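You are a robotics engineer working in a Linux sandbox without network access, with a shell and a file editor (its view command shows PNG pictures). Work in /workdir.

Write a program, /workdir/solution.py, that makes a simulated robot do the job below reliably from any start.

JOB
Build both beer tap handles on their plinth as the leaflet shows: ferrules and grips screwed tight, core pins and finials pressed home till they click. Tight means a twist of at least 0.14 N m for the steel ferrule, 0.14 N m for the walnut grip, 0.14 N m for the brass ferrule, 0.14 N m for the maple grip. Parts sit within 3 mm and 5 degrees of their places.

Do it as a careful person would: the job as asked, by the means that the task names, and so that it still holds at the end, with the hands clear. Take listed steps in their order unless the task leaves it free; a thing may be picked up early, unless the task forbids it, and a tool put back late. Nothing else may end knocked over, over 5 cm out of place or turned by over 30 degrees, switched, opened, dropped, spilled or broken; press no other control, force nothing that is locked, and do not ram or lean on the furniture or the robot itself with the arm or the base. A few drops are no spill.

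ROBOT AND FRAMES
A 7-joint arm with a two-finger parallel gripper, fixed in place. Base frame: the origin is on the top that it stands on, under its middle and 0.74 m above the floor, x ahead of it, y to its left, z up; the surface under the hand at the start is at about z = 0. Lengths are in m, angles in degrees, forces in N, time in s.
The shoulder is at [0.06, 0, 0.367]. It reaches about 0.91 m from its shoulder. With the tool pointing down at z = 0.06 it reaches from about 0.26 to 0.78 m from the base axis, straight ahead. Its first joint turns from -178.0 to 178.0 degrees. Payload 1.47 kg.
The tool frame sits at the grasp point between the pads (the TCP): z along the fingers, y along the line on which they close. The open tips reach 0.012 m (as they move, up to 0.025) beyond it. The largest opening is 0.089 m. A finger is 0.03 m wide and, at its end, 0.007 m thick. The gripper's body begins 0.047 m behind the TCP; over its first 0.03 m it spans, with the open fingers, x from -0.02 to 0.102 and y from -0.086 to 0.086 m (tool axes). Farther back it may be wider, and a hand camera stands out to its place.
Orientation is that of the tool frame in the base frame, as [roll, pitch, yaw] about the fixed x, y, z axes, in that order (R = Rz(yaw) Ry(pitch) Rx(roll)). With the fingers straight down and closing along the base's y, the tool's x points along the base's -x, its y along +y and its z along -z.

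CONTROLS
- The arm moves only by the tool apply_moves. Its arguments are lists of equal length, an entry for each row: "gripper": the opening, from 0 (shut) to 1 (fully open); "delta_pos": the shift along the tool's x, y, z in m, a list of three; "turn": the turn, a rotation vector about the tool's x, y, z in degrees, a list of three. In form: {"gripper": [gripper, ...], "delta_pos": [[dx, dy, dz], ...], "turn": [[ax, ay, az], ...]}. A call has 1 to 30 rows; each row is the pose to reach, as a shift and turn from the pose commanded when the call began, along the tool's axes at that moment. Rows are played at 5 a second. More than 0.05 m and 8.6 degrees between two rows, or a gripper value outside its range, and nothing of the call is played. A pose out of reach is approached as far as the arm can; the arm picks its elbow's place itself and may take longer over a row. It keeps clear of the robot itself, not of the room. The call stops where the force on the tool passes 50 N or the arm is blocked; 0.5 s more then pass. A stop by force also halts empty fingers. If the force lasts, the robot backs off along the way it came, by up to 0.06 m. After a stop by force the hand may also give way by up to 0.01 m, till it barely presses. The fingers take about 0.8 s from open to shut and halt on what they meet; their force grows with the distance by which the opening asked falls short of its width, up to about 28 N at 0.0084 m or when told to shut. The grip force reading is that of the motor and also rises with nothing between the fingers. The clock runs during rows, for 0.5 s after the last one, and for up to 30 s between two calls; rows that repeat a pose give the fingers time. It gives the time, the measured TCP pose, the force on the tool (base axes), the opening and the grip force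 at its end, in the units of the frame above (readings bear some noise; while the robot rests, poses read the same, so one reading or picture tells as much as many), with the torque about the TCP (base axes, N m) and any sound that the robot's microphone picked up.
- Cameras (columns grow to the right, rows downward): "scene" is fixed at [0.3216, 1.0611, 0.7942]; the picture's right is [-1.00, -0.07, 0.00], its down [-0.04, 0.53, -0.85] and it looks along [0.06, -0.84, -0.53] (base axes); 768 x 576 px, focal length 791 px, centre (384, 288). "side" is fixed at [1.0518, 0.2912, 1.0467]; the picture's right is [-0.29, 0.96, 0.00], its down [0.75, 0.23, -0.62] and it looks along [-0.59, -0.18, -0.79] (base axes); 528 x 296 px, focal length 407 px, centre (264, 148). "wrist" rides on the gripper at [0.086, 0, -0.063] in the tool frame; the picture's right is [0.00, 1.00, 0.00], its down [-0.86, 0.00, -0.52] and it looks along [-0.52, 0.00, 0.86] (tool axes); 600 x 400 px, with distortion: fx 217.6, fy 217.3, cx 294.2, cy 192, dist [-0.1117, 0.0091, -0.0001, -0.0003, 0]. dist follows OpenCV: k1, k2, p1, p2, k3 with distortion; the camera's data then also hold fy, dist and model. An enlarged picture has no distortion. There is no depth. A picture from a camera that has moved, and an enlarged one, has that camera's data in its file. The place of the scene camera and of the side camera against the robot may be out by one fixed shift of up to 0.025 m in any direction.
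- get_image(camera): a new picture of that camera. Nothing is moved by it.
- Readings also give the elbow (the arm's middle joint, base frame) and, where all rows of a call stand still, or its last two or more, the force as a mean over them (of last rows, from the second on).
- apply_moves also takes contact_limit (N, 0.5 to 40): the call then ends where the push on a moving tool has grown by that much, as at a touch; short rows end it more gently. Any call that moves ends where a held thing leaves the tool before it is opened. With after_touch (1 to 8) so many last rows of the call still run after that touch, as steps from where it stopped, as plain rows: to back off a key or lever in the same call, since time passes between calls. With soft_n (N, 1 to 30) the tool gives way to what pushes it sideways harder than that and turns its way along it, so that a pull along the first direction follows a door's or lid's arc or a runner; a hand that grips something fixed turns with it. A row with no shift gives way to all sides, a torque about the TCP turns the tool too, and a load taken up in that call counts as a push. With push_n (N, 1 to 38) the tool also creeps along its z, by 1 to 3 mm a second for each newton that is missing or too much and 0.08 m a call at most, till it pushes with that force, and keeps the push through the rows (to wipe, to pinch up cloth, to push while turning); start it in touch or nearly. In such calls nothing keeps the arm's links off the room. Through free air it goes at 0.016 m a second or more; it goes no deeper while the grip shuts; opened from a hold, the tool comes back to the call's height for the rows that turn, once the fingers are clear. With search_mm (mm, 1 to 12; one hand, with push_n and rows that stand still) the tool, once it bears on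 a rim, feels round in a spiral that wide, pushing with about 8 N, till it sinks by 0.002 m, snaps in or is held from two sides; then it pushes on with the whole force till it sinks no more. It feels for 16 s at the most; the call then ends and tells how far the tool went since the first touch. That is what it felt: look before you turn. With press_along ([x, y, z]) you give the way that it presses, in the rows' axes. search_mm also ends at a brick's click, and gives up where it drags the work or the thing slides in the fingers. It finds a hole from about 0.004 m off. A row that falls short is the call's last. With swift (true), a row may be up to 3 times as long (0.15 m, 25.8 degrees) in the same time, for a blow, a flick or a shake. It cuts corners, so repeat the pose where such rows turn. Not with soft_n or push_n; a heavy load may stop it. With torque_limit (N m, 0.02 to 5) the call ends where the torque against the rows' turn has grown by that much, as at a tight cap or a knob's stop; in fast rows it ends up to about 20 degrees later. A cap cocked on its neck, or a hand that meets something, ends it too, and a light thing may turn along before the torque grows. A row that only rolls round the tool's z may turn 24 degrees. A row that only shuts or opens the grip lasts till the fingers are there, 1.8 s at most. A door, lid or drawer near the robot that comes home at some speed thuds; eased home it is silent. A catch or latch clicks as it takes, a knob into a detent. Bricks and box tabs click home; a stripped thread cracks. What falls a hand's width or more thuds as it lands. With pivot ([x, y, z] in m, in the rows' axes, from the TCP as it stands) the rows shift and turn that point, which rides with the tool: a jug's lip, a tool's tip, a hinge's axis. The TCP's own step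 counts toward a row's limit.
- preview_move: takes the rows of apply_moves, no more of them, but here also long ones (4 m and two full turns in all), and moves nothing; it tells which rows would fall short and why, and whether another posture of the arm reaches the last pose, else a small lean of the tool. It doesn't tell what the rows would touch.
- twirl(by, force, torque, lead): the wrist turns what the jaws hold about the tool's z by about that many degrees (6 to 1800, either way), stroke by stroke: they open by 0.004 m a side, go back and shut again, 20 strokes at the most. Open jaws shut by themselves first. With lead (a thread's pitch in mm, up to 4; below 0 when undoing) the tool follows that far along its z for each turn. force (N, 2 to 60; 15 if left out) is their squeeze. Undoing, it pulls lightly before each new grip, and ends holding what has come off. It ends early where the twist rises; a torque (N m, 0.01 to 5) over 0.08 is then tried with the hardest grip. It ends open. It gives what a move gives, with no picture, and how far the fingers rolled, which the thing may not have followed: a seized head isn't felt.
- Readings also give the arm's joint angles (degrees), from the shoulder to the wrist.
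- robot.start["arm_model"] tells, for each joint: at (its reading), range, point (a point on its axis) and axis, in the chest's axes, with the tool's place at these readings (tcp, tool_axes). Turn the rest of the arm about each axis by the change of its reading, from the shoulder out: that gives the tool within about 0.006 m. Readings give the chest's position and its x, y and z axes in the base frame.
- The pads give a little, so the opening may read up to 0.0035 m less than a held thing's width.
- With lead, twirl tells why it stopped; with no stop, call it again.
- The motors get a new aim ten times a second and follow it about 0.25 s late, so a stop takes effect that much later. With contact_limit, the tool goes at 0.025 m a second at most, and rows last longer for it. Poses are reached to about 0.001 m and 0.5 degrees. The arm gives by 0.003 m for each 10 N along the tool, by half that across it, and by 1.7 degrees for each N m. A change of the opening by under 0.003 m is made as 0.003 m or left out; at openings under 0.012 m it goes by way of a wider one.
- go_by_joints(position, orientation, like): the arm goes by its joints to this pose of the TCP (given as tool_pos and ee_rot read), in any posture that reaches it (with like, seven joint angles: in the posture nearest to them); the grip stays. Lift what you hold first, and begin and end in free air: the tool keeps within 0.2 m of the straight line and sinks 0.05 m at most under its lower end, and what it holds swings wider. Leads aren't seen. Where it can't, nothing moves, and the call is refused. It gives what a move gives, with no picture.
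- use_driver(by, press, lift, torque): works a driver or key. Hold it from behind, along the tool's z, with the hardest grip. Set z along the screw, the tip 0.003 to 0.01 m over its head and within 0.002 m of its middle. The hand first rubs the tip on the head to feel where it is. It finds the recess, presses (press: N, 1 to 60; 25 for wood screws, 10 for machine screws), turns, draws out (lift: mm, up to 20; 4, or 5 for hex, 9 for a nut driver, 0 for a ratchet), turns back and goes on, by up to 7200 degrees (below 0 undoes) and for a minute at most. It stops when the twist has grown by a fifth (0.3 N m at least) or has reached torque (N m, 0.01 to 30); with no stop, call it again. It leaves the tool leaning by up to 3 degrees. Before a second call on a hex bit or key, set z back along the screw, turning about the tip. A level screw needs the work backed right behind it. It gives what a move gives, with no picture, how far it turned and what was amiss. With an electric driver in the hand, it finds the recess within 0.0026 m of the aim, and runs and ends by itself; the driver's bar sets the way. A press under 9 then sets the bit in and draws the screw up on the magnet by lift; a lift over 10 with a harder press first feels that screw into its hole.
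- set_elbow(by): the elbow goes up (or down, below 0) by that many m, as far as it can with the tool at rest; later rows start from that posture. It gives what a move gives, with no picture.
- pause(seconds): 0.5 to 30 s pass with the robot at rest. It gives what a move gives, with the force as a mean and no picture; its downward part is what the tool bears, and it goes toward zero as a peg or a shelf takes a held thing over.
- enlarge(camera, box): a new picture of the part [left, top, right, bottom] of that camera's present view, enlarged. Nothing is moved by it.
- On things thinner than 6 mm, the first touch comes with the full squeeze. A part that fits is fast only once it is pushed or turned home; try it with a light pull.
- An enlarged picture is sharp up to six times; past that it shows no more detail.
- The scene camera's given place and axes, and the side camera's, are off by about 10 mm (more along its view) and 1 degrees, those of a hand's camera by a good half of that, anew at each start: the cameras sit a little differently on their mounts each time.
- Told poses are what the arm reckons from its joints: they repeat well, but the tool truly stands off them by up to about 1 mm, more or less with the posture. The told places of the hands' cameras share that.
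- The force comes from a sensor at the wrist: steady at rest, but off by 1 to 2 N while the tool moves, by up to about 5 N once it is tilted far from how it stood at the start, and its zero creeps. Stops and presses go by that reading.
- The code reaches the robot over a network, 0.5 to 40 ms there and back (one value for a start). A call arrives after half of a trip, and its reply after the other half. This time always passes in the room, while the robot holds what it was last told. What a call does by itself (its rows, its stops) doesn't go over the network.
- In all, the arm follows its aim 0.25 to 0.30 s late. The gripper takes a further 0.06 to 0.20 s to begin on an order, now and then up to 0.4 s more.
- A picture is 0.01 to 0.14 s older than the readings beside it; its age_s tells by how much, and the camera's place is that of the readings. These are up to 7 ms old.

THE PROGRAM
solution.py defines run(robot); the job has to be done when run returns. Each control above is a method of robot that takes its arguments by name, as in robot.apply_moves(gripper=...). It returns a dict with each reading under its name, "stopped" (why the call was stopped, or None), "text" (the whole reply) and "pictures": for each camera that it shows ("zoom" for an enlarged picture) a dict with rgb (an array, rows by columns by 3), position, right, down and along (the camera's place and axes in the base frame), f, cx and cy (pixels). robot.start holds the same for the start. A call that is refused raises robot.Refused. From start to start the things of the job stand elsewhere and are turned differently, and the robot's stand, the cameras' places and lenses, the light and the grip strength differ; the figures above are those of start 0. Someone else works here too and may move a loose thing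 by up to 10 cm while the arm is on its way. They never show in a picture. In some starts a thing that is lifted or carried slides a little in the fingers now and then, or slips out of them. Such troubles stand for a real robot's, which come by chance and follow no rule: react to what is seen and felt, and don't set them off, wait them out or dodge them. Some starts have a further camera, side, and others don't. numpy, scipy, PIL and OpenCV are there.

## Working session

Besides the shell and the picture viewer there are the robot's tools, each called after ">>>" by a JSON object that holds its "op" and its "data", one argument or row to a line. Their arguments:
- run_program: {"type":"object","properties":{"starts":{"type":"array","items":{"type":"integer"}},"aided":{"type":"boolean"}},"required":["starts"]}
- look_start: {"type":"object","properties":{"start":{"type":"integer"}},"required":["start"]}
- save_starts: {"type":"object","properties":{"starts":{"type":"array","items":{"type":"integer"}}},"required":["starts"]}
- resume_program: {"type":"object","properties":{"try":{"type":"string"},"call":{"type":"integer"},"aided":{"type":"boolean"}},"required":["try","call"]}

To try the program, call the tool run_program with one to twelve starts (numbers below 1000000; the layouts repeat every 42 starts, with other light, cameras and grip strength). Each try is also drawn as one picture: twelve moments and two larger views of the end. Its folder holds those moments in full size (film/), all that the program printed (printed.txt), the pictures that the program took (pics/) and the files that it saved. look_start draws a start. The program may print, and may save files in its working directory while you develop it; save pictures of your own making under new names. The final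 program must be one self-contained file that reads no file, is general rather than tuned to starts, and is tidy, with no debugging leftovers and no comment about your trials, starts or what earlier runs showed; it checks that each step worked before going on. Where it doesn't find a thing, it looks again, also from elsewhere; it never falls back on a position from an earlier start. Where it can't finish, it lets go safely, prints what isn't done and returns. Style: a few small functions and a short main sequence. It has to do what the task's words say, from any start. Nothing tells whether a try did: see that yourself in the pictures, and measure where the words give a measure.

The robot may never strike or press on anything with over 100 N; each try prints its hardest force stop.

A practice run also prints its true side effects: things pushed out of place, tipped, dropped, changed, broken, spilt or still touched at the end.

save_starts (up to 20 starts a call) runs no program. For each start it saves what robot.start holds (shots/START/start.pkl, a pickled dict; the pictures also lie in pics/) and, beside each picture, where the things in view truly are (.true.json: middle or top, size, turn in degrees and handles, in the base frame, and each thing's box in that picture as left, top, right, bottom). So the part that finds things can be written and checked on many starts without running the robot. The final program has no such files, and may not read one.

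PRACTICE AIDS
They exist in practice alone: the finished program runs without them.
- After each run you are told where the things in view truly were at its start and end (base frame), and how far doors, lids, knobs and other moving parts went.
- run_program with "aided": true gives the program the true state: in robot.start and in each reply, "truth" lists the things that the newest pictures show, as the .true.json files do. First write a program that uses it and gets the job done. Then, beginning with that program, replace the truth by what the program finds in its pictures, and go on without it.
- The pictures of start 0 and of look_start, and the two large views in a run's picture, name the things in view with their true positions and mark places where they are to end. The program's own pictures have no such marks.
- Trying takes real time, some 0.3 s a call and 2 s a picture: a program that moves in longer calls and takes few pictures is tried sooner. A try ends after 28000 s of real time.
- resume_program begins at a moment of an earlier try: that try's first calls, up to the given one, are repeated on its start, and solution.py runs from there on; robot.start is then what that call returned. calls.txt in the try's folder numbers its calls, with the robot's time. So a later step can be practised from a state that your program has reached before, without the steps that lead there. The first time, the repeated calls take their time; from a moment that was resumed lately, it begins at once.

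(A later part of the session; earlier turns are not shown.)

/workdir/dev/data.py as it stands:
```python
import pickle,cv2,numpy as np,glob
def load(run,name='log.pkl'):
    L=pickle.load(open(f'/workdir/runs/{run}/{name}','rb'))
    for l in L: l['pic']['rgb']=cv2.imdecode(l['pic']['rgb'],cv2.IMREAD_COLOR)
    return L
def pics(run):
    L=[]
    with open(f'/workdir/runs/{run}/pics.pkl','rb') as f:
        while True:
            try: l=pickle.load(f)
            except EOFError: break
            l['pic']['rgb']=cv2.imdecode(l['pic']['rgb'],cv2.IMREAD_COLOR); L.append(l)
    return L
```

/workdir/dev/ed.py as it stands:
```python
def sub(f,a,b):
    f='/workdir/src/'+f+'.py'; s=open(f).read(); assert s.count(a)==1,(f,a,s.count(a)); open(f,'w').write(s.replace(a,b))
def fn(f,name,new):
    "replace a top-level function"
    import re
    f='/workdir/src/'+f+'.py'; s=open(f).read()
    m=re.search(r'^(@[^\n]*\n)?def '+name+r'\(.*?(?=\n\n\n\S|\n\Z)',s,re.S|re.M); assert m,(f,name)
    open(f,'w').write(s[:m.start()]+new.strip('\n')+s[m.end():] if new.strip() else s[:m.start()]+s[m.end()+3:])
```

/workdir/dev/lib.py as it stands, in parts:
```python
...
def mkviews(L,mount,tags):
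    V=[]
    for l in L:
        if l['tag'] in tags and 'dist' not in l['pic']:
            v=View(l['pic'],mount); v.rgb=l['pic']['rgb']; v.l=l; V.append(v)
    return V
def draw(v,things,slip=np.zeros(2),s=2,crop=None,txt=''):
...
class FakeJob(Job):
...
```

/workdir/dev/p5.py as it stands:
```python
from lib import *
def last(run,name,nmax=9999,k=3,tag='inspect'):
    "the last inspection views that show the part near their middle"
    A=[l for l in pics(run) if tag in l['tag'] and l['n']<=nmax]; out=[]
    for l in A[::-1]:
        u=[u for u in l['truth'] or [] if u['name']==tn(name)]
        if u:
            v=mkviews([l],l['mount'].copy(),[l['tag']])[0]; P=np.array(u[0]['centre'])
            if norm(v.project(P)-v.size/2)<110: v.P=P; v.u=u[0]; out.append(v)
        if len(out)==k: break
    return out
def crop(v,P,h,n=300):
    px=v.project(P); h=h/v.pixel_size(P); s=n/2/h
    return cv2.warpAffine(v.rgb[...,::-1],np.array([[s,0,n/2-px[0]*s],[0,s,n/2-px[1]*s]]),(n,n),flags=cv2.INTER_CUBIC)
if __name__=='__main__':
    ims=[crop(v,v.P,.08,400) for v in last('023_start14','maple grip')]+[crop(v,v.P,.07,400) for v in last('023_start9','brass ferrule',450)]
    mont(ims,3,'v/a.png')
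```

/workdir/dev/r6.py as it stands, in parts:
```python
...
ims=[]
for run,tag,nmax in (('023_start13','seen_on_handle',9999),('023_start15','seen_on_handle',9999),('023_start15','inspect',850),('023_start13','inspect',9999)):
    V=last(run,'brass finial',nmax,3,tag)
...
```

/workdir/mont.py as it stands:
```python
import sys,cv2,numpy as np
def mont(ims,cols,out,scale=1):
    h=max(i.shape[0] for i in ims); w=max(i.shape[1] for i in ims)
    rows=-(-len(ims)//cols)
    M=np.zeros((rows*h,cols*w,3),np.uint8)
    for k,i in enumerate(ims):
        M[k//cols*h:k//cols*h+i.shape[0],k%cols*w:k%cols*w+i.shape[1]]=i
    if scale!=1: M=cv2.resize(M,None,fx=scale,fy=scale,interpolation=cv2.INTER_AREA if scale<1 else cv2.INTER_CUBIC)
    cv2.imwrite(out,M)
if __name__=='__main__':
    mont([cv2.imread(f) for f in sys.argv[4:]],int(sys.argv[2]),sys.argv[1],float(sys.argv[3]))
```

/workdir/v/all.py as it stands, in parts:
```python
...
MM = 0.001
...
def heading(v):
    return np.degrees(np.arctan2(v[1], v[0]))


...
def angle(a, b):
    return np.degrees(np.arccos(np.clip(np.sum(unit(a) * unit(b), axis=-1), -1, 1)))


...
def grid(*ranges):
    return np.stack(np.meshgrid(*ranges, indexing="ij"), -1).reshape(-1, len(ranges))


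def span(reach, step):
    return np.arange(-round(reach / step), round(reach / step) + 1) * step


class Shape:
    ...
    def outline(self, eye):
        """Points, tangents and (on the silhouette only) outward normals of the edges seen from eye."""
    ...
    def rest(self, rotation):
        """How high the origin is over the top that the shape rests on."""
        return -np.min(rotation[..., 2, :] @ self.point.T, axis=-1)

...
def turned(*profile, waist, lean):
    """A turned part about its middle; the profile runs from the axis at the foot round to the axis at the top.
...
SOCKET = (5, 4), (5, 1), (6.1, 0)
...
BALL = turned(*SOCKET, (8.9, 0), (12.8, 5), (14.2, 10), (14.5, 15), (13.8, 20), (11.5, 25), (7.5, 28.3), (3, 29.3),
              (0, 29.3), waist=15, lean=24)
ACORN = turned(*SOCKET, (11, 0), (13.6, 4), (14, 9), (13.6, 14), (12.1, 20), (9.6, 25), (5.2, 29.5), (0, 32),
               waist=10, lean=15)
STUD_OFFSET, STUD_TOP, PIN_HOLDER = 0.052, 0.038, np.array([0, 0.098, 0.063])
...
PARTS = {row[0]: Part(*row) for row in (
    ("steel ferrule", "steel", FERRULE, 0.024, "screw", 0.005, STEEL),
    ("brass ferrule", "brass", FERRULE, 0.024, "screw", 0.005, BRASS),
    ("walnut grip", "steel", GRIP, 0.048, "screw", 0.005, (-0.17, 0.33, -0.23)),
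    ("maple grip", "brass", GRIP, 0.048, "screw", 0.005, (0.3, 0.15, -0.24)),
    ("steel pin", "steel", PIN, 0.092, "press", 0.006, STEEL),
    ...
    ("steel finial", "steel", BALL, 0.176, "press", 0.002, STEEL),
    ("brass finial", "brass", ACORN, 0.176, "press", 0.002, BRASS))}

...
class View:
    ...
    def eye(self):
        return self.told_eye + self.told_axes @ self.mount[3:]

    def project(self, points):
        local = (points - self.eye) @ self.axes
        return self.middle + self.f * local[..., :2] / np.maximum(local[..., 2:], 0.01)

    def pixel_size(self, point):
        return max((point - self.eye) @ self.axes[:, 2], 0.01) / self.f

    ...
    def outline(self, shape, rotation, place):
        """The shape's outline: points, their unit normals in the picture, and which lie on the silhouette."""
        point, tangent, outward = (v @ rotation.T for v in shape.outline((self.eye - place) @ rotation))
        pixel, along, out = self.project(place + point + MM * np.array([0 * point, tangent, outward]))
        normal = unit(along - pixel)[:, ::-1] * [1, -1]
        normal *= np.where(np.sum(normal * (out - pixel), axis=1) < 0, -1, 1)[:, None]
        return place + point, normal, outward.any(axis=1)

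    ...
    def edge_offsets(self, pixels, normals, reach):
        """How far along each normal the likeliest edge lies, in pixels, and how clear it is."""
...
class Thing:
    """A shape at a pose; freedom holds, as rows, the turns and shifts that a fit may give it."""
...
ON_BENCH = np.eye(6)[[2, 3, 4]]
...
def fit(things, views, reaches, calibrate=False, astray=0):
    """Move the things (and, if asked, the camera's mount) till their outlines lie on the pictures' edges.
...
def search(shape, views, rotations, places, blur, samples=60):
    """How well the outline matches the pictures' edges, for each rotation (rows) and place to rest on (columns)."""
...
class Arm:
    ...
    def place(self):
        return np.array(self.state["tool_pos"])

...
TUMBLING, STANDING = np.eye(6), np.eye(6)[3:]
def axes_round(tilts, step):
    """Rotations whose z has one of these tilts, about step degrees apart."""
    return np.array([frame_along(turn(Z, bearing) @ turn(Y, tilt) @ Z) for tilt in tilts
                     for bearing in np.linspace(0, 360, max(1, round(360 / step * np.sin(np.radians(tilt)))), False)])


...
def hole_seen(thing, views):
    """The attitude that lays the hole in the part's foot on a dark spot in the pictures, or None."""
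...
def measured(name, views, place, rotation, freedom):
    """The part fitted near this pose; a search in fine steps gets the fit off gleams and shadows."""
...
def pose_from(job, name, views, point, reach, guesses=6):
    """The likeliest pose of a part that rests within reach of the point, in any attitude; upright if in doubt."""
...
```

View /workdir/v/a.png

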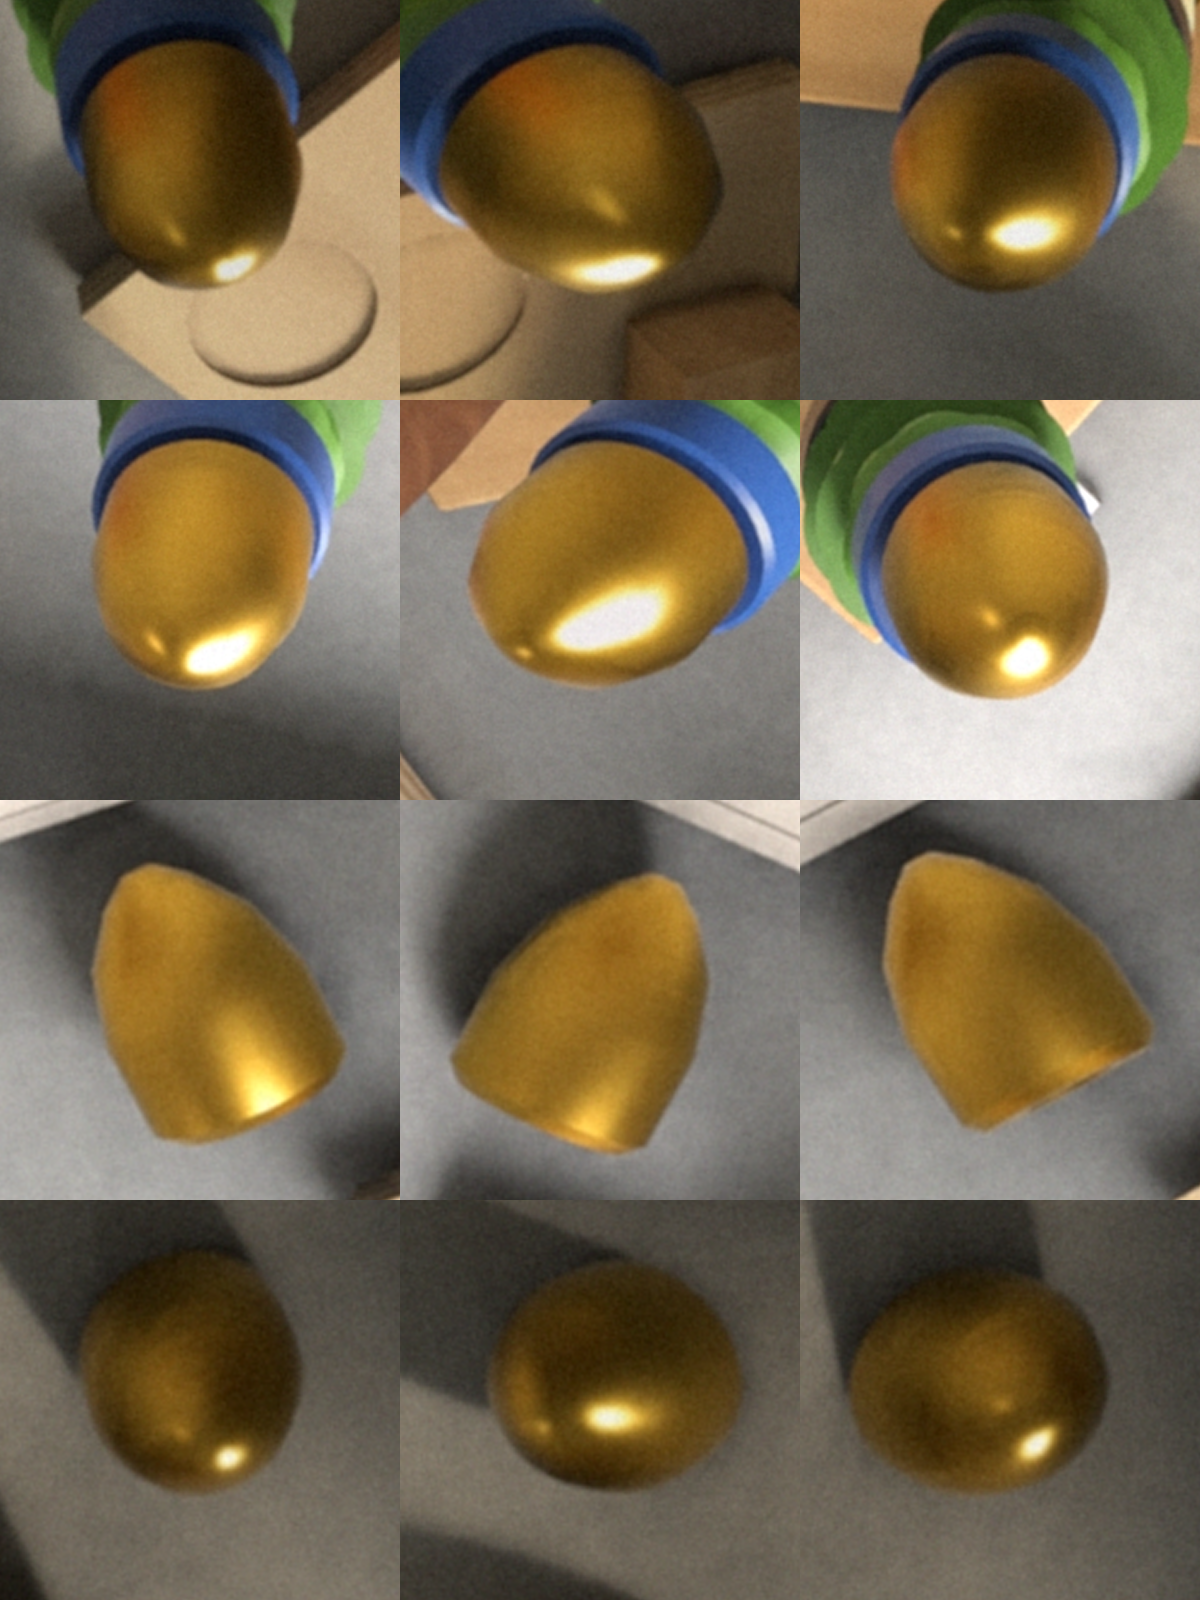

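```bash
cd /workdir; cat > dev/r7.py <<'E'
from p5 import *
V=last('023_start15','brass finial',850,3,'inspect')
H=[0,1.5,6,12,18,23,27,30,32]
def mk(r): return turned(*SOCKET,*zip(r,H),(0,32),waist=10,lean=15)
r=np.array([13,13.8,14,13.6,12.3,10.4,7.5,4.6,2.])
t=V[0].l['things'].get('brass finial')
sh=mk(r); best=None
for R in axes_round([90],15):
    t=Thing('x',sh,V[0].P.copy(),R); fit([t],V,[4,3,2,2])
    if best is None or t.score>best.score: best=t
t=best
for it in range(8):
    fit([t],V,[2,2,1.5,1.5,1])
    D=[]
    for v in V:
        p,n,sil=v.outline(t.shape,t.rotation,t.place); off,cl=v.edge_offsets(v.project(p),n,5)
        loc=(p-t.place)@t.rotation; D.append(np.column_stack([loc[:,2]*1000+16,norm(loc[:,:2],axis=1)*1000,off*v.pixel_size(t.place)*1000,cl])[sil&(cl>.4)])
    D=np.concatenate(D)
    d=np.array([np.median(D[abs(D[:,0]-h)<(1 if h<2 else 2),2]) if (abs(D[:,0]-h)<(1 if h<2 else 2)).any() else 0 for h in H])
    print(np.round(r,1),np.round(d,2),t.place*1000,angle(t.axis,Z),t.score)
    r=r+.7*d; t.shape=mk(r)
mont([draw(v,[t],s=4,crop=.024) for v in V],3,'v/a.png')
E
python3 dev/r7.py
```

```text
[13.  13.8 14.  13.6 12.3 10.4  7.5  4.6  2. ] [-0.37 -0.42 -0.11  0.07 -0.64 -0.31 -0.14 -0.25 -0.17] [459.207   -0.387   13.5858] 87.35285120744007 0.6652655732145326
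[12.7 13.5 13.9 13.6 11.9 10.2  7.4  4.4  1.9] [-0.29 -0.12 -0.09 -0.07 -0.31 -0.41 -0.08 -0.23 -0.35] [459.3251  -0.447   13.6698] 87.81646399304964 0.7008806249423464
[12.5 13.4 13.9 13.6 11.6  9.9  7.4  4.3  1.6] [-0.08  0.15 -0.02  0.12 -0.08 -0.1  -0.07 -0.28 -0.01] [459.5588  -0.5181  13.8621] 86.9576413822035 0.6792973711183052
[12.5 13.5 13.9 13.7 11.6  9.8  7.3  4.1  1.6] [-0.23  0.12 -0.01 -0.18  0.07 -0.03  0.05  0.    0.29] [459.6218  -0.6914  14.2835] 83.21452165306002 0.5815355072514057
[12.3 13.6 13.8 13.6 11.6  9.8  7.3  4.1  1.8] [-0.27  0.09 -0.06  0.02 -0.05 -0.01  0.07  0.07  0.1 ] [459.6341  -0.7782  14.5055] 81.83925415500411 0.5979794335474636
[12.1 13.7 13.8 13.6 11.6  9.8  7.4  4.1  1.9] [-0.28  0.06 -0.04 -0.   -0.02  0.   -0.    0.07  0.07] [459.6244  -0.8052  14.5721] 81.33927650811623 0.5987674730680662
[11.9 13.7 13.8 13.6 11.6  9.8  7.4  4.2  2. ] [-0.21  0.06 -0.02 -0.01 -0.01 -0.01 -0.02  0.04  0.04] [459.6339  -0.8216  14.583 ] 81.10203853626676 0.6006788547061768
[11.8 13.8 13.8 13.6 11.6  9.8  7.4  4.2  2. ] [-0.18  0.02 -0.02 -0.02 -0.   -0.    0.05 -0.01 -0.01] [459.6604  -0.8339  14.6136] 80.88538323310578 0.5939954517581056
```

View /workdir/v/a.png

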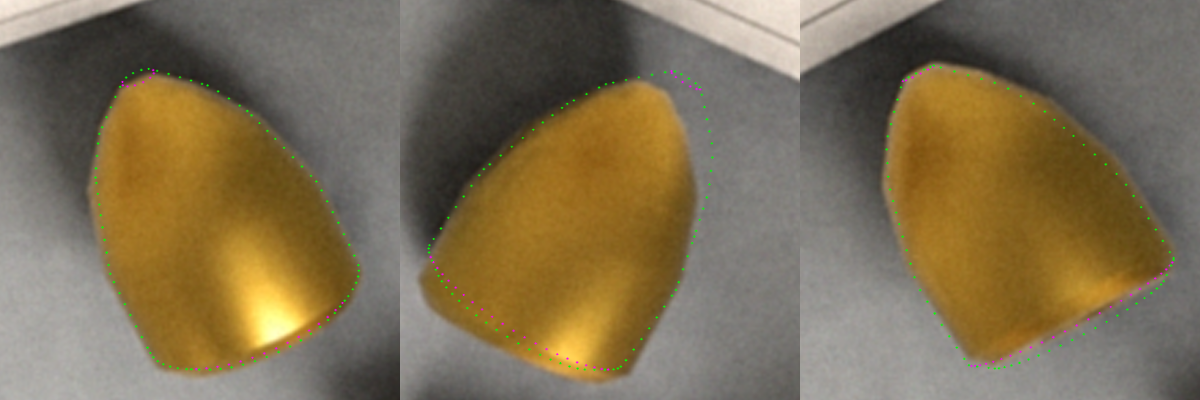

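```bash
cd /workdir; cat > dev/r7.py <<'E'
from p5 import *
V=last('023_start15','brass finial',850,3,'inspect')
H=[0,1.,6,12,18,23,27,30,32]
def mk(r): return turned(*SOCKET,*zip(r,H),(0,32),waist=10,lean=15)
r=np.array([12.7,13.6,13.9,13.6,11.9,10.2,7.4,4.4,1.9])
sh=mk(r); best=None
for R in axes_round([90],15):
    t=Thing('x',sh,V[0].P.copy(),R,ON_BENCH); fit([t],V,[4,3,2,2])
    if best is None or t.score>best.score: best=t
t=best
for it in range(8):
    S=fit([t],V,[3,3,2,2,1.5,1.5,1])
    D=[]
    for v,s in zip(V,S):
        p,n,sil=v.outline(t.shape,t.rotation,t.place); off,cl=v.edge_offsets(v.project(p)+s*v.f,n,4)
        loc=(p-t.place)@t.rotation; D.append(np.column_stack([loc[:,2]*1000+16,norm(loc[:,:2],axis=1)*1000,off*v.pixel_size(t.place)*1000,cl])[sil&(cl>.4)])
    D=np.concatenate(D)
    d=np.array([np.median(D[abs(D[:,0]-h)<(.5 if h<2 else 2),2]) if (abs(D[:,0]-h)<(.5 if h<2 else 2)).any() else 0 for h in H])
    print(np.round(r,1),np.round(d,2),t.place*1000,angle(t.axis,Z),t.score,np.round(S.ravel()*380,1))
    r=r+.7*d; t.shape=mk(r)
print(V[0].mount,[v.l['pic'].get('age_s') for v in V])
mont([draw(v,[t],s_,s=4,crop=.024) for v,s_ in zip(V,S)],3,'v/a.png')
E
python3 dev/r7.py; grep -n "^13[6-9]\|^14[0-4]" runs/023_start15/log.txt | cut -c1-200
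```

```text
[12.7 13.6 13.9 13.6 11.9 10.2  7.4  4.4  1.9] [-0.25 -0.37 -0.25 -0.03 -0.09 -0.03  0.08 -0.1  -0.33] [458.9988  -0.4474  14.    ] 89.99999999999999 0.6119342737215107 [-0.1  0.  -0.7  0.8 -0.2 -1.2]
[12.5 13.3 13.7 13.6 11.8 10.2  7.5  4.3  1.7] [-0.2  -0.23 -0.09 -0.01 -0.01 -0.    0.06 -0.02 -0.18] [458.972   -0.4702  14.    ] 89.99999999999999 0.6323819892201816 [-0.1  0.  -0.7  0.9 -0.2 -1.2]
[12.4 13.2 13.7 13.6 11.8 10.2  7.5  4.3  1.5] [-0.17 -0.11 -0.06 -0.    0.02  0.02  0.    0.01 -0.11] [458.9297  -0.4715  14.    ] 89.99999999999999 0.6439218818139177 [-0.1  0.  -0.7  0.9 -0.2 -1.2]
[12.3 13.1 13.6 13.6 11.8 10.2  7.5  4.3  1.5] [-0.14 -0.09 -0.04  0.    0.02  0.02  0.08  0.02 -0.06] [458.9087  -0.4691  14.    ] 89.99999999999999 0.6528876876559275 [-0.1  0.  -0.7  0.9 -0.2 -1.2]
[12.2 13.  13.6 13.6 11.9 10.2  7.6  4.3  1.4] [-0.18 -0.05 -0.05 -0.01  0.02  0.02  0.02  0.05 -0.02] [458.8684  -0.4754  14.    ] 89.99999999999999 0.6584539742093524 [-0.1  0.  -0.7  1.  -0.2 -1.2]
[12.  13.  13.6 13.6 11.9 10.2  7.6  4.4  1.4] [-0.12 -0.1  -0.04  0.    0.02  0.03 -0.01  0.08 -0.  ] [458.8298  -0.4705  14.    ] 89.99999999999999 0.6655454223405441 [-0.1  0.  -0.7  1.  -0.2 -1.3]
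[11.9 12.9 13.5 13.6 11.9 10.2  7.6  4.4  1.4] [-0.09 -0.07 -0.02 -0.01  0.01  0.01  0.07  0.1  -0.  ] [458.7955  -0.4693  14.    ] 89.99999999999999 0.6694142547677513 [-0.1  0.  -0.8  1.  -0.2 -1.3]
[11.9 12.9 13.5 13.6 11.9 10.2  7.6  4.5  1.4] [-0.11 -0.02 -0.    0.    0.04  0.02  0.04  0.07  0.  ] [458.7481  -0.4694  14.    ] 89.99999999999999 0.6652302888027806 [-0.1 -0.  -0.8  1.  -0.2 -1.2]
[-0.0034 -0.      0.0005  0.0017  0.0038 -0.0193] [0.114, 0.098, 0.098]
150:136 inspect/look go_by_joints  t 244.2 [0.3139, -0.002, 0.3242] [-180.0, 5.1, -0.5] F [0.5, -0.4, 0.8] Tz 0.0 q [-1, -40, 0, 151, 0, 74, 0] w 0.0888 | 
151:137 enlarge inspect
153:138 inspect/look go_by_joints  t 248.2 [0.3585, -0.1359, 0.3058] [-179.9, -8.2, -24.6] F [0.6, -0.5, 0.7] Tz -0.01 q [-24, -34, -1, 153, 0, 52, 0] w 0.0888 | 
154:139 enlarge inspect
155:140 inspect/look go_by_joints  t 250.8 [0.4083, 0.136, 0.3151] [179.9, -1.4, 21.4] F [0.5, -0.5, 0.6] Tz -0.01 q [21, -19, 1, 138, 0, 59, 0] w 0.0888 | 
156:141 enlarge inspect
157:142 inspect/look go_by_joints  t 253.2 [0.4562, -0.1206, 0.3225] [-179.9, 3.9, -16.9] F [0.4, -0.2, 0.6] Tz -0.01 q [-15, -7, -2, 125, 0, 66, 0] w 0.0888 | 
158:143 enlarge inspect
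160:144 inspect/look go_by_joints  t 259.8 [0.4579, -0.1965, 0.3248] [-179.9, 4.8, -26.5] F [0.5, -0.4, 0.4] Tz -0.01 q [-20, -1, -6, 118, 0, 68, 0] w 0.0888 | 
```

View /workdir/v/a.png

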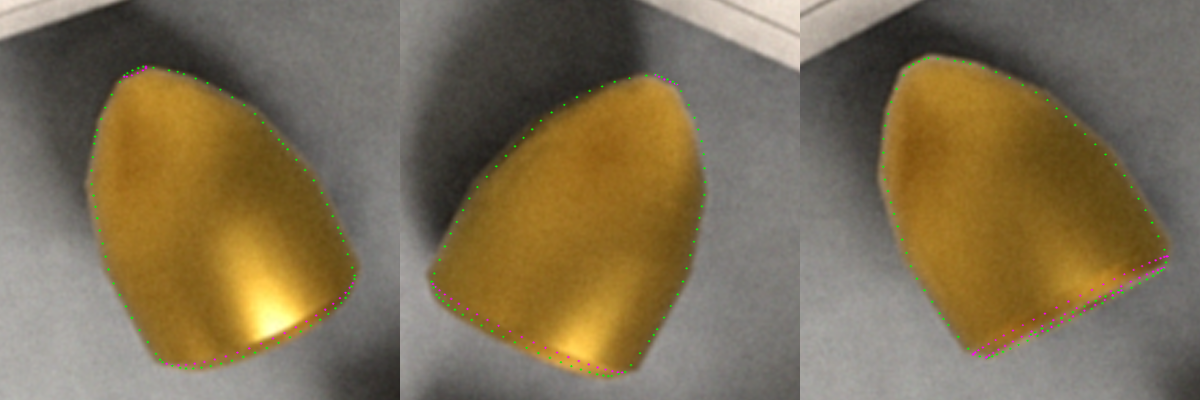

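```bash
cd /workdir; cat > dev/r8.py <<'E'
from p5 import *
import lib
P1=[(12.7,0),(13.2,1),(13.9,10),(12.4,17.5),(10.6,22.5),(7.6,27),(4.4,30.2),(1.8,31.8),(0,32)]
P2=[(13,0),(13.9,10),(12.4,17.5),(10.6,22.5),(7.6,27),(4.4,30.2),(1.8,31.8),(0,32)]
P3=[(13,0),(14,10),(11.3,21),(7.6,27),(2.2,32),(0,32)]
G=[(run,tag,last(run,'brass finial',nmax,3,tag)) for run,tag,nmax in (('023_start13','seen_on_handle',9999),('023_start15','seen_on_handle',9999),('023_start15','seen_on_handle',1120),('023_start15','inspect',850),('023_start15','inspect',930),('023_start15','inspect',9999),('023_start13','inspect',9999),('023_start0','inspect',9999),('023_start6','inspect',9999),('023_start7','inspect',9999),('023_start9','inspect',150),('023_start14','inspect',9999),('022_start1','inspect',9999))]
ims=[]
for run,tag,V in G:
    if len(V)<3: continue
    o=[]
    for k,sh in enumerate((ACORN,*(turned(*SOCKET,*P,waist=10,lean=15) for P in(P1,P2,P3)))):
        PARTS['brass finial']=PARTS['brass finial']._replace(shape=sh)
        job=FakeJob(V[0].l['things'])
        t=measured('brass finial',V,V[0].P.copy(),np.eye(3),STANDING) if tag!='inspect' else pose_from(job,'brass finial',V,V[0].P+.003,.016)
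        o.append(f'{np.round((t.place-V[0].P)*1000,1)} t{angle(t.axis,Z):.0f} s{t.score:.2f}')
    print(run,tag[:4],V[0].l['n'],V[0].u['tilt'],' | '.join(o),flush=True)
E
python3 dev/r8.py
```

```text
023_start13 seen 836 1 [ 1.5  0.  -3.2] t0 s0.72 | [ 1.6  0.  -0.6] t0 s0.74 | [ 1.5  0.  -0.3] t0 s0.74 | [ 1.5  0.  -0.2] t0 s0.63
023_start15 seen 1164 0 [ 1.7  1.  -3. ] t0 s0.72 | [ 2.2  0.8 -0.1] t0 s0.73 | [2.  0.8 0.2] t0 s0.71 | [2.1 0.8 0.3] t0 s0.63
023_start15 seen 1119 0 [ 1.6  0.7 -3. ] t0 s0.68 | [ 1.9  0.6 -0.4] t0 s0.69 | [1.9 0.6 0.1] t0 s0.70 | [1.8 0.7 0. ] t0 s0.61
023_start15 insp 143 90 [ 0.4 -0.4 -0.5] t83 s0.42 | [ 2.1 -0.4 -0.2] t88 s0.76 | [ 2.5 -0.5 -0.2] t88 s0.68 | [ 2.5 -0.5 -0.4] t88 s0.66
023_start15 insp 923 108 [ 0.2 -0.1  0.3] t105 s0.51 | [ 1.   0.7 -0.5] t114 s0.51 | [ 1.   0.8 -0.6] t113 s0.49 | [ 1.1  0.8 -0.5] t113 s0.48
023_start15 insp 1063 0 [ 0.6 -1.3 -3.2] t0 s0.69 | [ 0.5 -1.4 -1.4] t0 s0.69 | [ 0.5 -1.4 -1.3] t0 s0.69 | [ 0.6 -1.3 -1.5] t0 s0.59
023_start13 insp 112 0 [ 1.  -0.3 -1.8] t0 s0.72 | [ 0.9 -0.2 -0.5] t0 s0.81 | [ 0.9 -0.2 -0.5] t0 s0.82 | [ 0.9 -0.2 -0.5] t0 s0.69
023_start0 insp 110 0 [-0.2 -1.3 -0.7] t0 s0.79 | [-0.  -1.3  0.7] t0 s0.82 | [-0.  -1.3  0.7] t0 s0.83 | [-0.  -1.3  0.8] t0 s0.72
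023_start6 insp 112 0 [-1.6 -0.8 -0.6] t0 s0.70 | [-1.5 -0.7  0.8] t0 s0.74 | [-1.5 -0.7  0.9] t0 s0.75 | [-1.5 -0.7  0.9] t0 s0.65
023_start7 insp 111 16 [ 0.6  0.1 -1.2] t21 s0.69 | [ 0.4 -0.   0.6] t16 s0.73 | [ 0.3 -0.   0.8] t16 s0.72 | [ 0.2 -0.3  0.4] t18 s0.62
023_start9 insp 108 0 [-1.3  0.  -1.7] t0 s0.80 | [-1.3 -0.1 -0.3] t0 s0.86 | [-1.3 -0.1 -0.3] t0 s0.84 | [-1.3 -0.1 -0. ] t0 s0.74
023_start14 insp 100 0 [ 0.2 -0.2 -2. ] t0 s0.81 | [ 0.1 -0.1 -0.1] t0 s0.82 | [ 0.  -0.1  0. ] t0 s0.83 | [ 0.  -0.1 -0. ] t0 s0.70
022_start1 insp 110 0 [-0.3  1.3  0.4] t0 s0.68 | [-0.3  1.2  1.8] t0 s0.70 | [-0.2  1.2  2. ] t0 s0.69 | [-0.3  1.2  1.8] t0 s0.61
```

```bash
cd /workdir; python3 - <<'E'
import sys; sys.path.insert(0,'dev')
from ed import *
sub('c_models','''ACORN = turned(*SOCKET, (11, 0), (13.6, 4), (14, 9), (13.6, 14), (12.1, 20), (9.6, 25), (5.2, 29.5), (0, 32),
               waist=10, lean=15)''','''ACORN = turned(*SOCKET, (12.7, 0), (13.2, 1), (13.9, 10), (12.4, 17.5), (10.6, 22.5), (7.6, 27), (4.4, 30.2), (1.8, 31.8),
               (0, 32), waist=10, lean=20)''')
E
grep -h "ball axis" runs/023_start{0,7,13,15}/events.txt | cut -c1-170
cat > dev/r9.py <<'E'
from p5 import *
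def sets(run,tag='turned_ball'):
    A=[l for l in pics(run) if tag in l['tag']]; out=[]
    for l in A:
        if not out or l['n']-out[-1][-1]['n']>5: out.append([])
        out[-1].append(l)
    R=[]
    for g in out:
        u=[u for l in g for u in l['truth'] or [] if u['name']=='steel finial']
        if u: R.append((run,g[-1]['n'],u[-1],mkviews(g,g[0]['mount'].copy(),[g[0]['tag']]),g[0]['things']))
    return R
if __name__=='__main__':
    S=sets('023_start0')+sets('023_start7'); ims=[]
    for run,n,u,V,th in S:
        if 60<u['tilt']<105 and len(ims)<35:
            print(run,n,u['tilt'],len(V))
            ims+=[crop(v,th['steel finial'][0],.022,240) for v in (V*2)[:5]]
    mont(ims,5,'v/a.png')
E
python3 dev/r9.py
```

```text
162 ball axis [ 0.01 -0.   -1.  ] heading -18 steel finial at [659.7  67.8  14.9] tilt 180 sc 0.84 m 0.00 err [ 0.7 -3.2 -0.1] tt 180 yaw 7.0
194 ball axis [0. 0. 1.] heading 0 steel finial at [515.  371.3  14.9] tilt 0 sc 0.51 m 0.51 err [ 2.  -3.7 -0.1] tt 90 yaw 161.0
226 ball axis [ 0.2   0.98 -0.01] heading 78 steel finial at [453.  396.   14.3] tilt 91 sc 0.75 m 0.00 err [ 2.  -2.   0.3] tt 90 yaw 169.0
260 ball axis [0. 0. 1.] heading 0 steel finial at [387.2 374.7  15.1] tilt 0 sc 0.80 m 0.79 err [ 2.2 -1.3  0.1] tt 0 yaw 154.0
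292 ball axis [0. 0. 1.] heading 0 steel finial at [367.1 354.1  14.2] tilt 0 sc 0.79 m 0.78 err [ 2.1 -0.9 -0.8] tt 0 yaw 155.0
324 ball axis [0. 0. 1.] heading 0 steel finial at [452.  395.6  15. ] tilt 0 sc 0.74 m 0.73 err [ 2.  -1.4 -0. ] tt 0 yaw 152.0
357 ball axis [0. 0. 1.] heading 0 steel finial at [494.8 353.4  14.6] tilt 0 sc 0.76 m 0.76 err [ 1.8 -1.6 -0.4] tt 0 yaw 144.0
389 ball axis [0. 0. 1.] heading 0 steel finial at [409.5 395.7  14.6] tilt 0 sc 0.78 m 0.78 err [ 1.5 -1.3 -0.4] tt 0 yaw 156.0
421 ball axis [0. 0. 1.] heading 0 steel finial at [495.  352.5  15.3] tilt 0 sc 0.78 m 0.78 err [ 2.  -1.5  0.3] tt 0 yaw 147.0
453 ball axis [0. 0. 1.] heading 0 steel finial at [409.2 395.6  14.3] tilt 0 sc 0.77 m 0.76 err [ 2.2 -1.4 -0.7] tt 0 yaw 159.0
485 ball axis [0. 0. 1.] heading 0 steel finial at [388.3 374.7  14.4] tilt 0 sc 0.77 m 0.77 err [ 1.3 -1.3 -0.6] tt 0 yaw 160.0
517 ball axis [0. 0. 1.] heading 0 steel finial at [388.7 375.   14.7] tilt 0 sc 0.79 m 0.78 err [ 1.7 -1.  -0.3] tt 0 yaw 160.0
550 ball axis [0. 0. 1.] heading 0 steel finial at [409.3 396.3  14.5] tilt 0 sc 0.76 m 0.75 err [ 2.3 -1.7 -0.5] tt 0 yaw 160.0
582 ball axis [0. 0. 1.] heading 0 steel finial at [410.3 396.4  14.6] tilt 0 sc 0.78 m 0.78 err [ 2.3 -1.6 -0.4] tt 0 yaw 161.0
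154 ball axis [-0.09 -0.62 -0.78] heading -98 steel finial at [261.7 558.6  15.1] tilt 142 sc 0.76 m 0.00 err [1.7 0.6 0.1] tt 141 yaw -46.0
230 ball axis [-0.91 -0.05 -0.4 ] heading -177 steel finial at [ 79.2 477.6  14.9] tilt 114 sc 0.75 m 0.00 err [ 1.2  0.6 -0.1] tt 113 yaw -77.0
304 ball axis [0. 0. 1.] heading 0 steel finial at [110.1 511.9  16.4] tilt 0 sc 0.58 m 0.58 err [ 2.1 -1.1  1.4] tt 98 yaw -96.0
346 ball axis [0. 0. 1.] heading 0 steel finial at [  7.5 451.5  15.8] tilt 0 sc 0.56 m 0.55 err [0.5 0.5 0.8] tt 90 yaw 168.0
386 ball axis [0.26 0.96 0.1 ] heading 75 steel finial at [  6.3 512.2  14.7] tilt 84 sc 0.67 m 0.00 err [ 1.3  0.2 -0.3] tt 90 yaw -13.0
424 ball axis [0. 0. 1.] heading 0 steel finial at [  7.4 479.7  14.7] tilt 0 sc 0.72 m 0.72 err [ 1.4  0.7 -0.3] tt 0 yaw 28.0
456 ball axis [0. 0. 1.] heading 0 steel finial at [  9.4 571.8  15.3] tilt 0 sc 0.78 m 0.78 err [1.4 0.8 0.3] tt 0 yaw 27.0
488 ball axis [0. 0. 1.] heading 0 steel finial at [ 10.1 600.6  14.6] tilt 0 sc 0.76 m 0.75 err [ 2.1  0.6 -0.4] tt 0 yaw 25.0
520 ball axis [0. 0. 1.] heading 0 steel finial at [  9.  570.6  14.9] tilt 0 sc 0.76 m 0.76 err [ 1.   0.6 -0.1] tt 0 yaw 23.0
557 ball axis [0. 0. 1.] heading 0 steel finial at [  8.7 480.2  14.5] tilt 0 sc 0.73 m 0.73 err [ 1.7  1.2 -0.5] tt 0 yaw 21.0
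594 ball axis [0. 0. 1.] heading 0 steel finial at [  8.5 481.3  14.5] tilt 0 sc 0.72 m 0.71 err [ 1.5  0.3 -0.5] tt 0 yaw 21.0
634 ball axis [0. 0. 1.] heading 0 steel finial at [  9.3 511.2  14.9] tilt 0 sc 0.76 m 0.75 err [ 1.3  1.2 -0.1] tt 0 yaw 21.0
666 ball axis [0. 0. 1.] heading 0 steel finial at [  9.4 571.3  15.2] tilt 0 sc 0.77 m 0.76 err [1.4 0.3 0.2] tt 0 yaw 20.0
702 ball axis [0. 0. 1.] heading 0 steel finial at [  9.1 541.5  15. ] tilt 0 sc 0.76 m 0.75 err [ 1.1  0.5 -0. ] tt 0 yaw 20.0
714 ball axis [0. 0. 1.] heading 0 steel finial at [319.2  -9.8  13.5] tilt 0 sc 0.45 m 0.43 err [ 1.2  0.2 -1.5] tt 0 yaw 178.0
817 ball axis [0. 0. 1.] heading 0 steel finial at [348.3 535.1  14.8] tilt 0 sc 0.50 m 0.49 err [ 0.3 -0.9 -0.2] tt 0 yaw 39.0
023_start0 194 90 5
023_start0 226 90 5
023_start7 304 98 5
023_start7 346 90 5
023_start7 386 90 5
```

View /workdir/v/a.png

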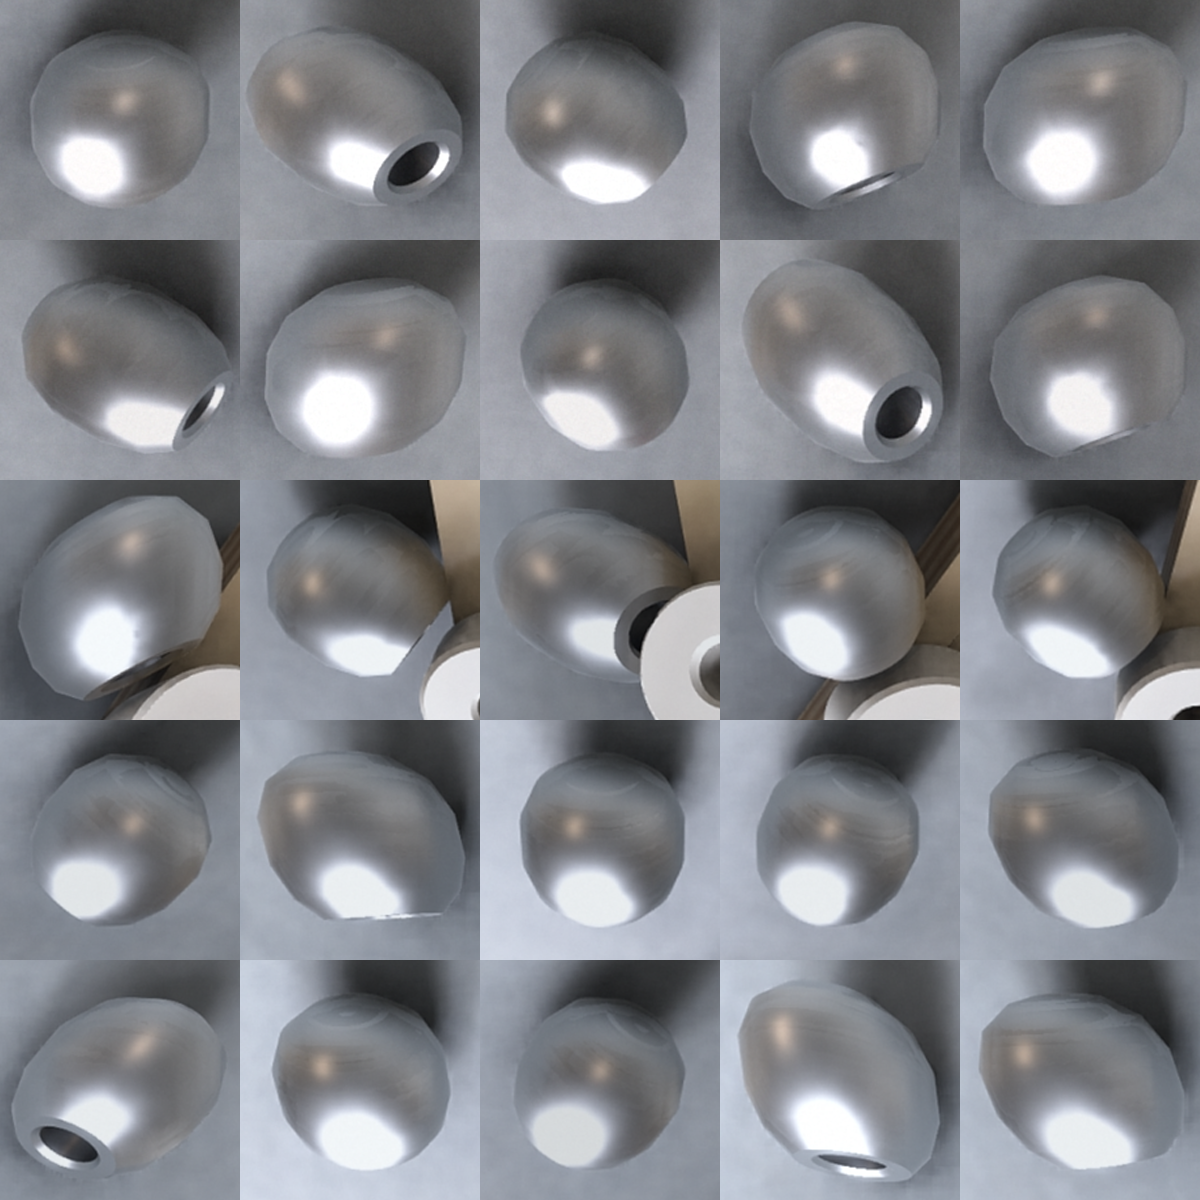

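```bash
cd /workdir; export OMP_NUM_THREADS=1 OPENBLAS_NUM_THREADS=1; cat > dev/r10.py <<'E'
from r9 import *
from multiprocessing import Pool
def one(run):
    o=[]
    for k,(run,n,u,V,th) in enumerate(sets(run)):
        if u['tilt']==0 and k%3 and n<700: continue
        t0=time.process_time()
        p=th['steel finial'][0]; up=measured('steel finial',V,p,np.eye(3),STANDING)
        rot=axes_round((90,112,135,158,180),22); places=up.place*[1,1,0]+grid(span(.003,.001),span(.003,.001),[up.place[2]-.0146])
        sc=search(BALL,V,rot,places,.7*MM,80); best=sc.max(1); T=[]
        for _ in range(4):
            i=best.argmax(); best[angle(rot[:,:,2],rot[i,:,2])<30]=-1
            T.append(measured('steel finial',V,places[sc[i].argmax()]+BALL.rest(rot[i])*Z,rot[i],TUMBLING))
        T.sort(key=lambda t:-t.evidence)
        o.append(f"{run} {n} tt {u['tilt']} yaw {u['yaw']} up ev {up.evidence:.0f} sc {up.score:.2f} | "+' | '.join(f'ev {t.evidence:.0f} sc {t.score:.2f} t {angle(t.axis,Z):.0f} h {heading(t.axis):.0f}' for t in T[:3])+f' hole {hole_seen(T[0],V) is not None} {time.process_time()-t0:.1f}s')
    return '\n'.join(o)
if __name__=='__main__':
    for o in Pool(2).imap(one,['023_start0','023_start7','023_start13','023_start15']): print(o)
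E
python3 dev/r10.py
```

```text
023_start0 162 tt 180 yaw 7.0 up ev 42 sc 0.83 | ev 88 sc 0.84 t 180 h -17 | ev 23 sc 0.50 t 82 h -95 | ev 21 sc 0.52 t 95 h 88 hole True 1.2s
023_start0 194 tt 90 yaw 161.0 up ev 18 sc 0.52 | ev 44 sc 0.74 t 91 h 71 | ev 31 sc 0.59 t 83 h -115 | ev 15 sc 0.45 t 85 h 107 hole True 1.2s
023_start0 226 tt 90 yaw 169.0 up ev 21 sc 0.56 | ev 45 sc 0.70 t 87 h 76 | ev 27 sc 0.56 t 91 h -109 | ev 15 sc 0.44 t 86 h 159 hole True 1.2s
023_start0 260 tt 0 yaw 154.0 up ev 39 sc 0.80 | ev 24 sc 0.51 t 86 h 179 | ev 19 sc 0.50 t 90 h -88 | ev 14 sc 0.46 t 91 h -3 hole False 1.2s
023_start0 357 tt 0 yaw 144.0 up ev 39 sc 0.79 | ev 19 sc 0.47 t 89 h 115 | ev 18 sc 0.48 t 83 h -72 | ev 13 sc 0.43 t 89 h -159 hole False 1.2s
023_start0 453 tt 0 yaw 159.0 up ev 39 sc 0.79 | ev 17 sc 0.48 t 104 h 113 | ev 14 sc 0.44 t 87 h 66 | ev 12 sc 0.42 t 86 h -156 hole False 1.2s
023_start0 550 tt 0 yaw 160.0 up ev 39 sc 0.80 | ev 18 sc 0.48 t 86 h 69 | ev 16 sc 0.47 t 101 h 114 | ev 13 sc 0.44 t 91 h 28 hole False 1.2s
023_start7 154 tt 141 yaw -46.0 up ev 20 sc 0.56 | ev 65 sc 0.76 t 142 h -98 | ev 17 sc 0.47 t 93 h -47 | ev 12 sc 0.40 t 112 h -26 hole True 1.2s
023_start7 230 tt 113 yaw -77.0 up ev 20 sc 0.55 | ev 52 sc 0.75 t 114 h -177 | ev 22 sc 0.51 t 89 h 161 | ev 22 sc 0.49 t 87 h 0 hole True 1.1s
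023_start7 304 tt 98 yaw -96.0 up ev 19 sc 0.54 | ev 39 sc 0.65 t 98 h 125 | ev 22 sc 0.51 t 91 h -48 | ev 21 sc 0.51 t 88 h 109 hole False 1.0s
023_start7 346 tt 90 yaw 168.0 up ev 17 sc 0.51 | ev 41 sc 0.76 t 90 h 75 | ev 26 sc 0.51 t 87 h -109 | ev 19 sc 0.50 t 113 h 89 hole False 1.0s
023_start7 386 tt 90 yaw -13.0 up ev 17 sc 0.51 | ev 35 sc 0.65 t 86 h 71 | ev 30 sc 0.60 t 85 h -95 | ev 10 sc 0.41 t 87 h -45 hole False 1.0s
023_start7 456 tt 0 yaw 27.0 up ev 39 sc 0.79 | ev 17 sc 0.47 t 82 h -6 | ev 17 sc 0.46 t 87 h 176 | ev 13 sc 0.43 t 85 h -45 hole False 1.0s
023_start7 557 tt 0 yaw 21.0 up ev 37 sc 0.77 | ev 20 sc 0.48 t 86 h -1 | ev 17 sc 0.48 t 88 h 155 | ev 12 sc 0.44 t 89 h 114 hole False 0.9s
023_start7 666 tt 0 yaw 20.0 up ev 39 sc 0.80 | ev 18 sc 0.50 t 82 h -22 | ev 16 sc 0.45 t 88 h 176 | ev 13 sc 0.43 t 92 h -94 hole False 1.0s
023_start7 702 tt 0 yaw 20.0 up ev 37 sc 0.77 | ev 17 sc 0.50 t 91 h 86 | ev 14 sc 0.43 t 85 h -180 | ev 13 sc 0.45 t 83 h 43 hole False 0.9s
023_start13 714 tt 0 yaw 178.0 up ev 14 sc 0.48 | ev -0 sc 0.30 t 85 h 45 | ev -3 sc 0.27 t 117 h 26 | ev -3 sc 0.27 t 94 h 112 hole False 1.2s
023_start15 817 tt 0 yaw 39.0 up ev 22 sc 0.57 | ev 12 sc 0.42 t 87 h -47 | ev 11 sc 0.39 t 89 h 130 | ev 5 sc 0.34 t 94 h -3 hole False 1.1s
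```

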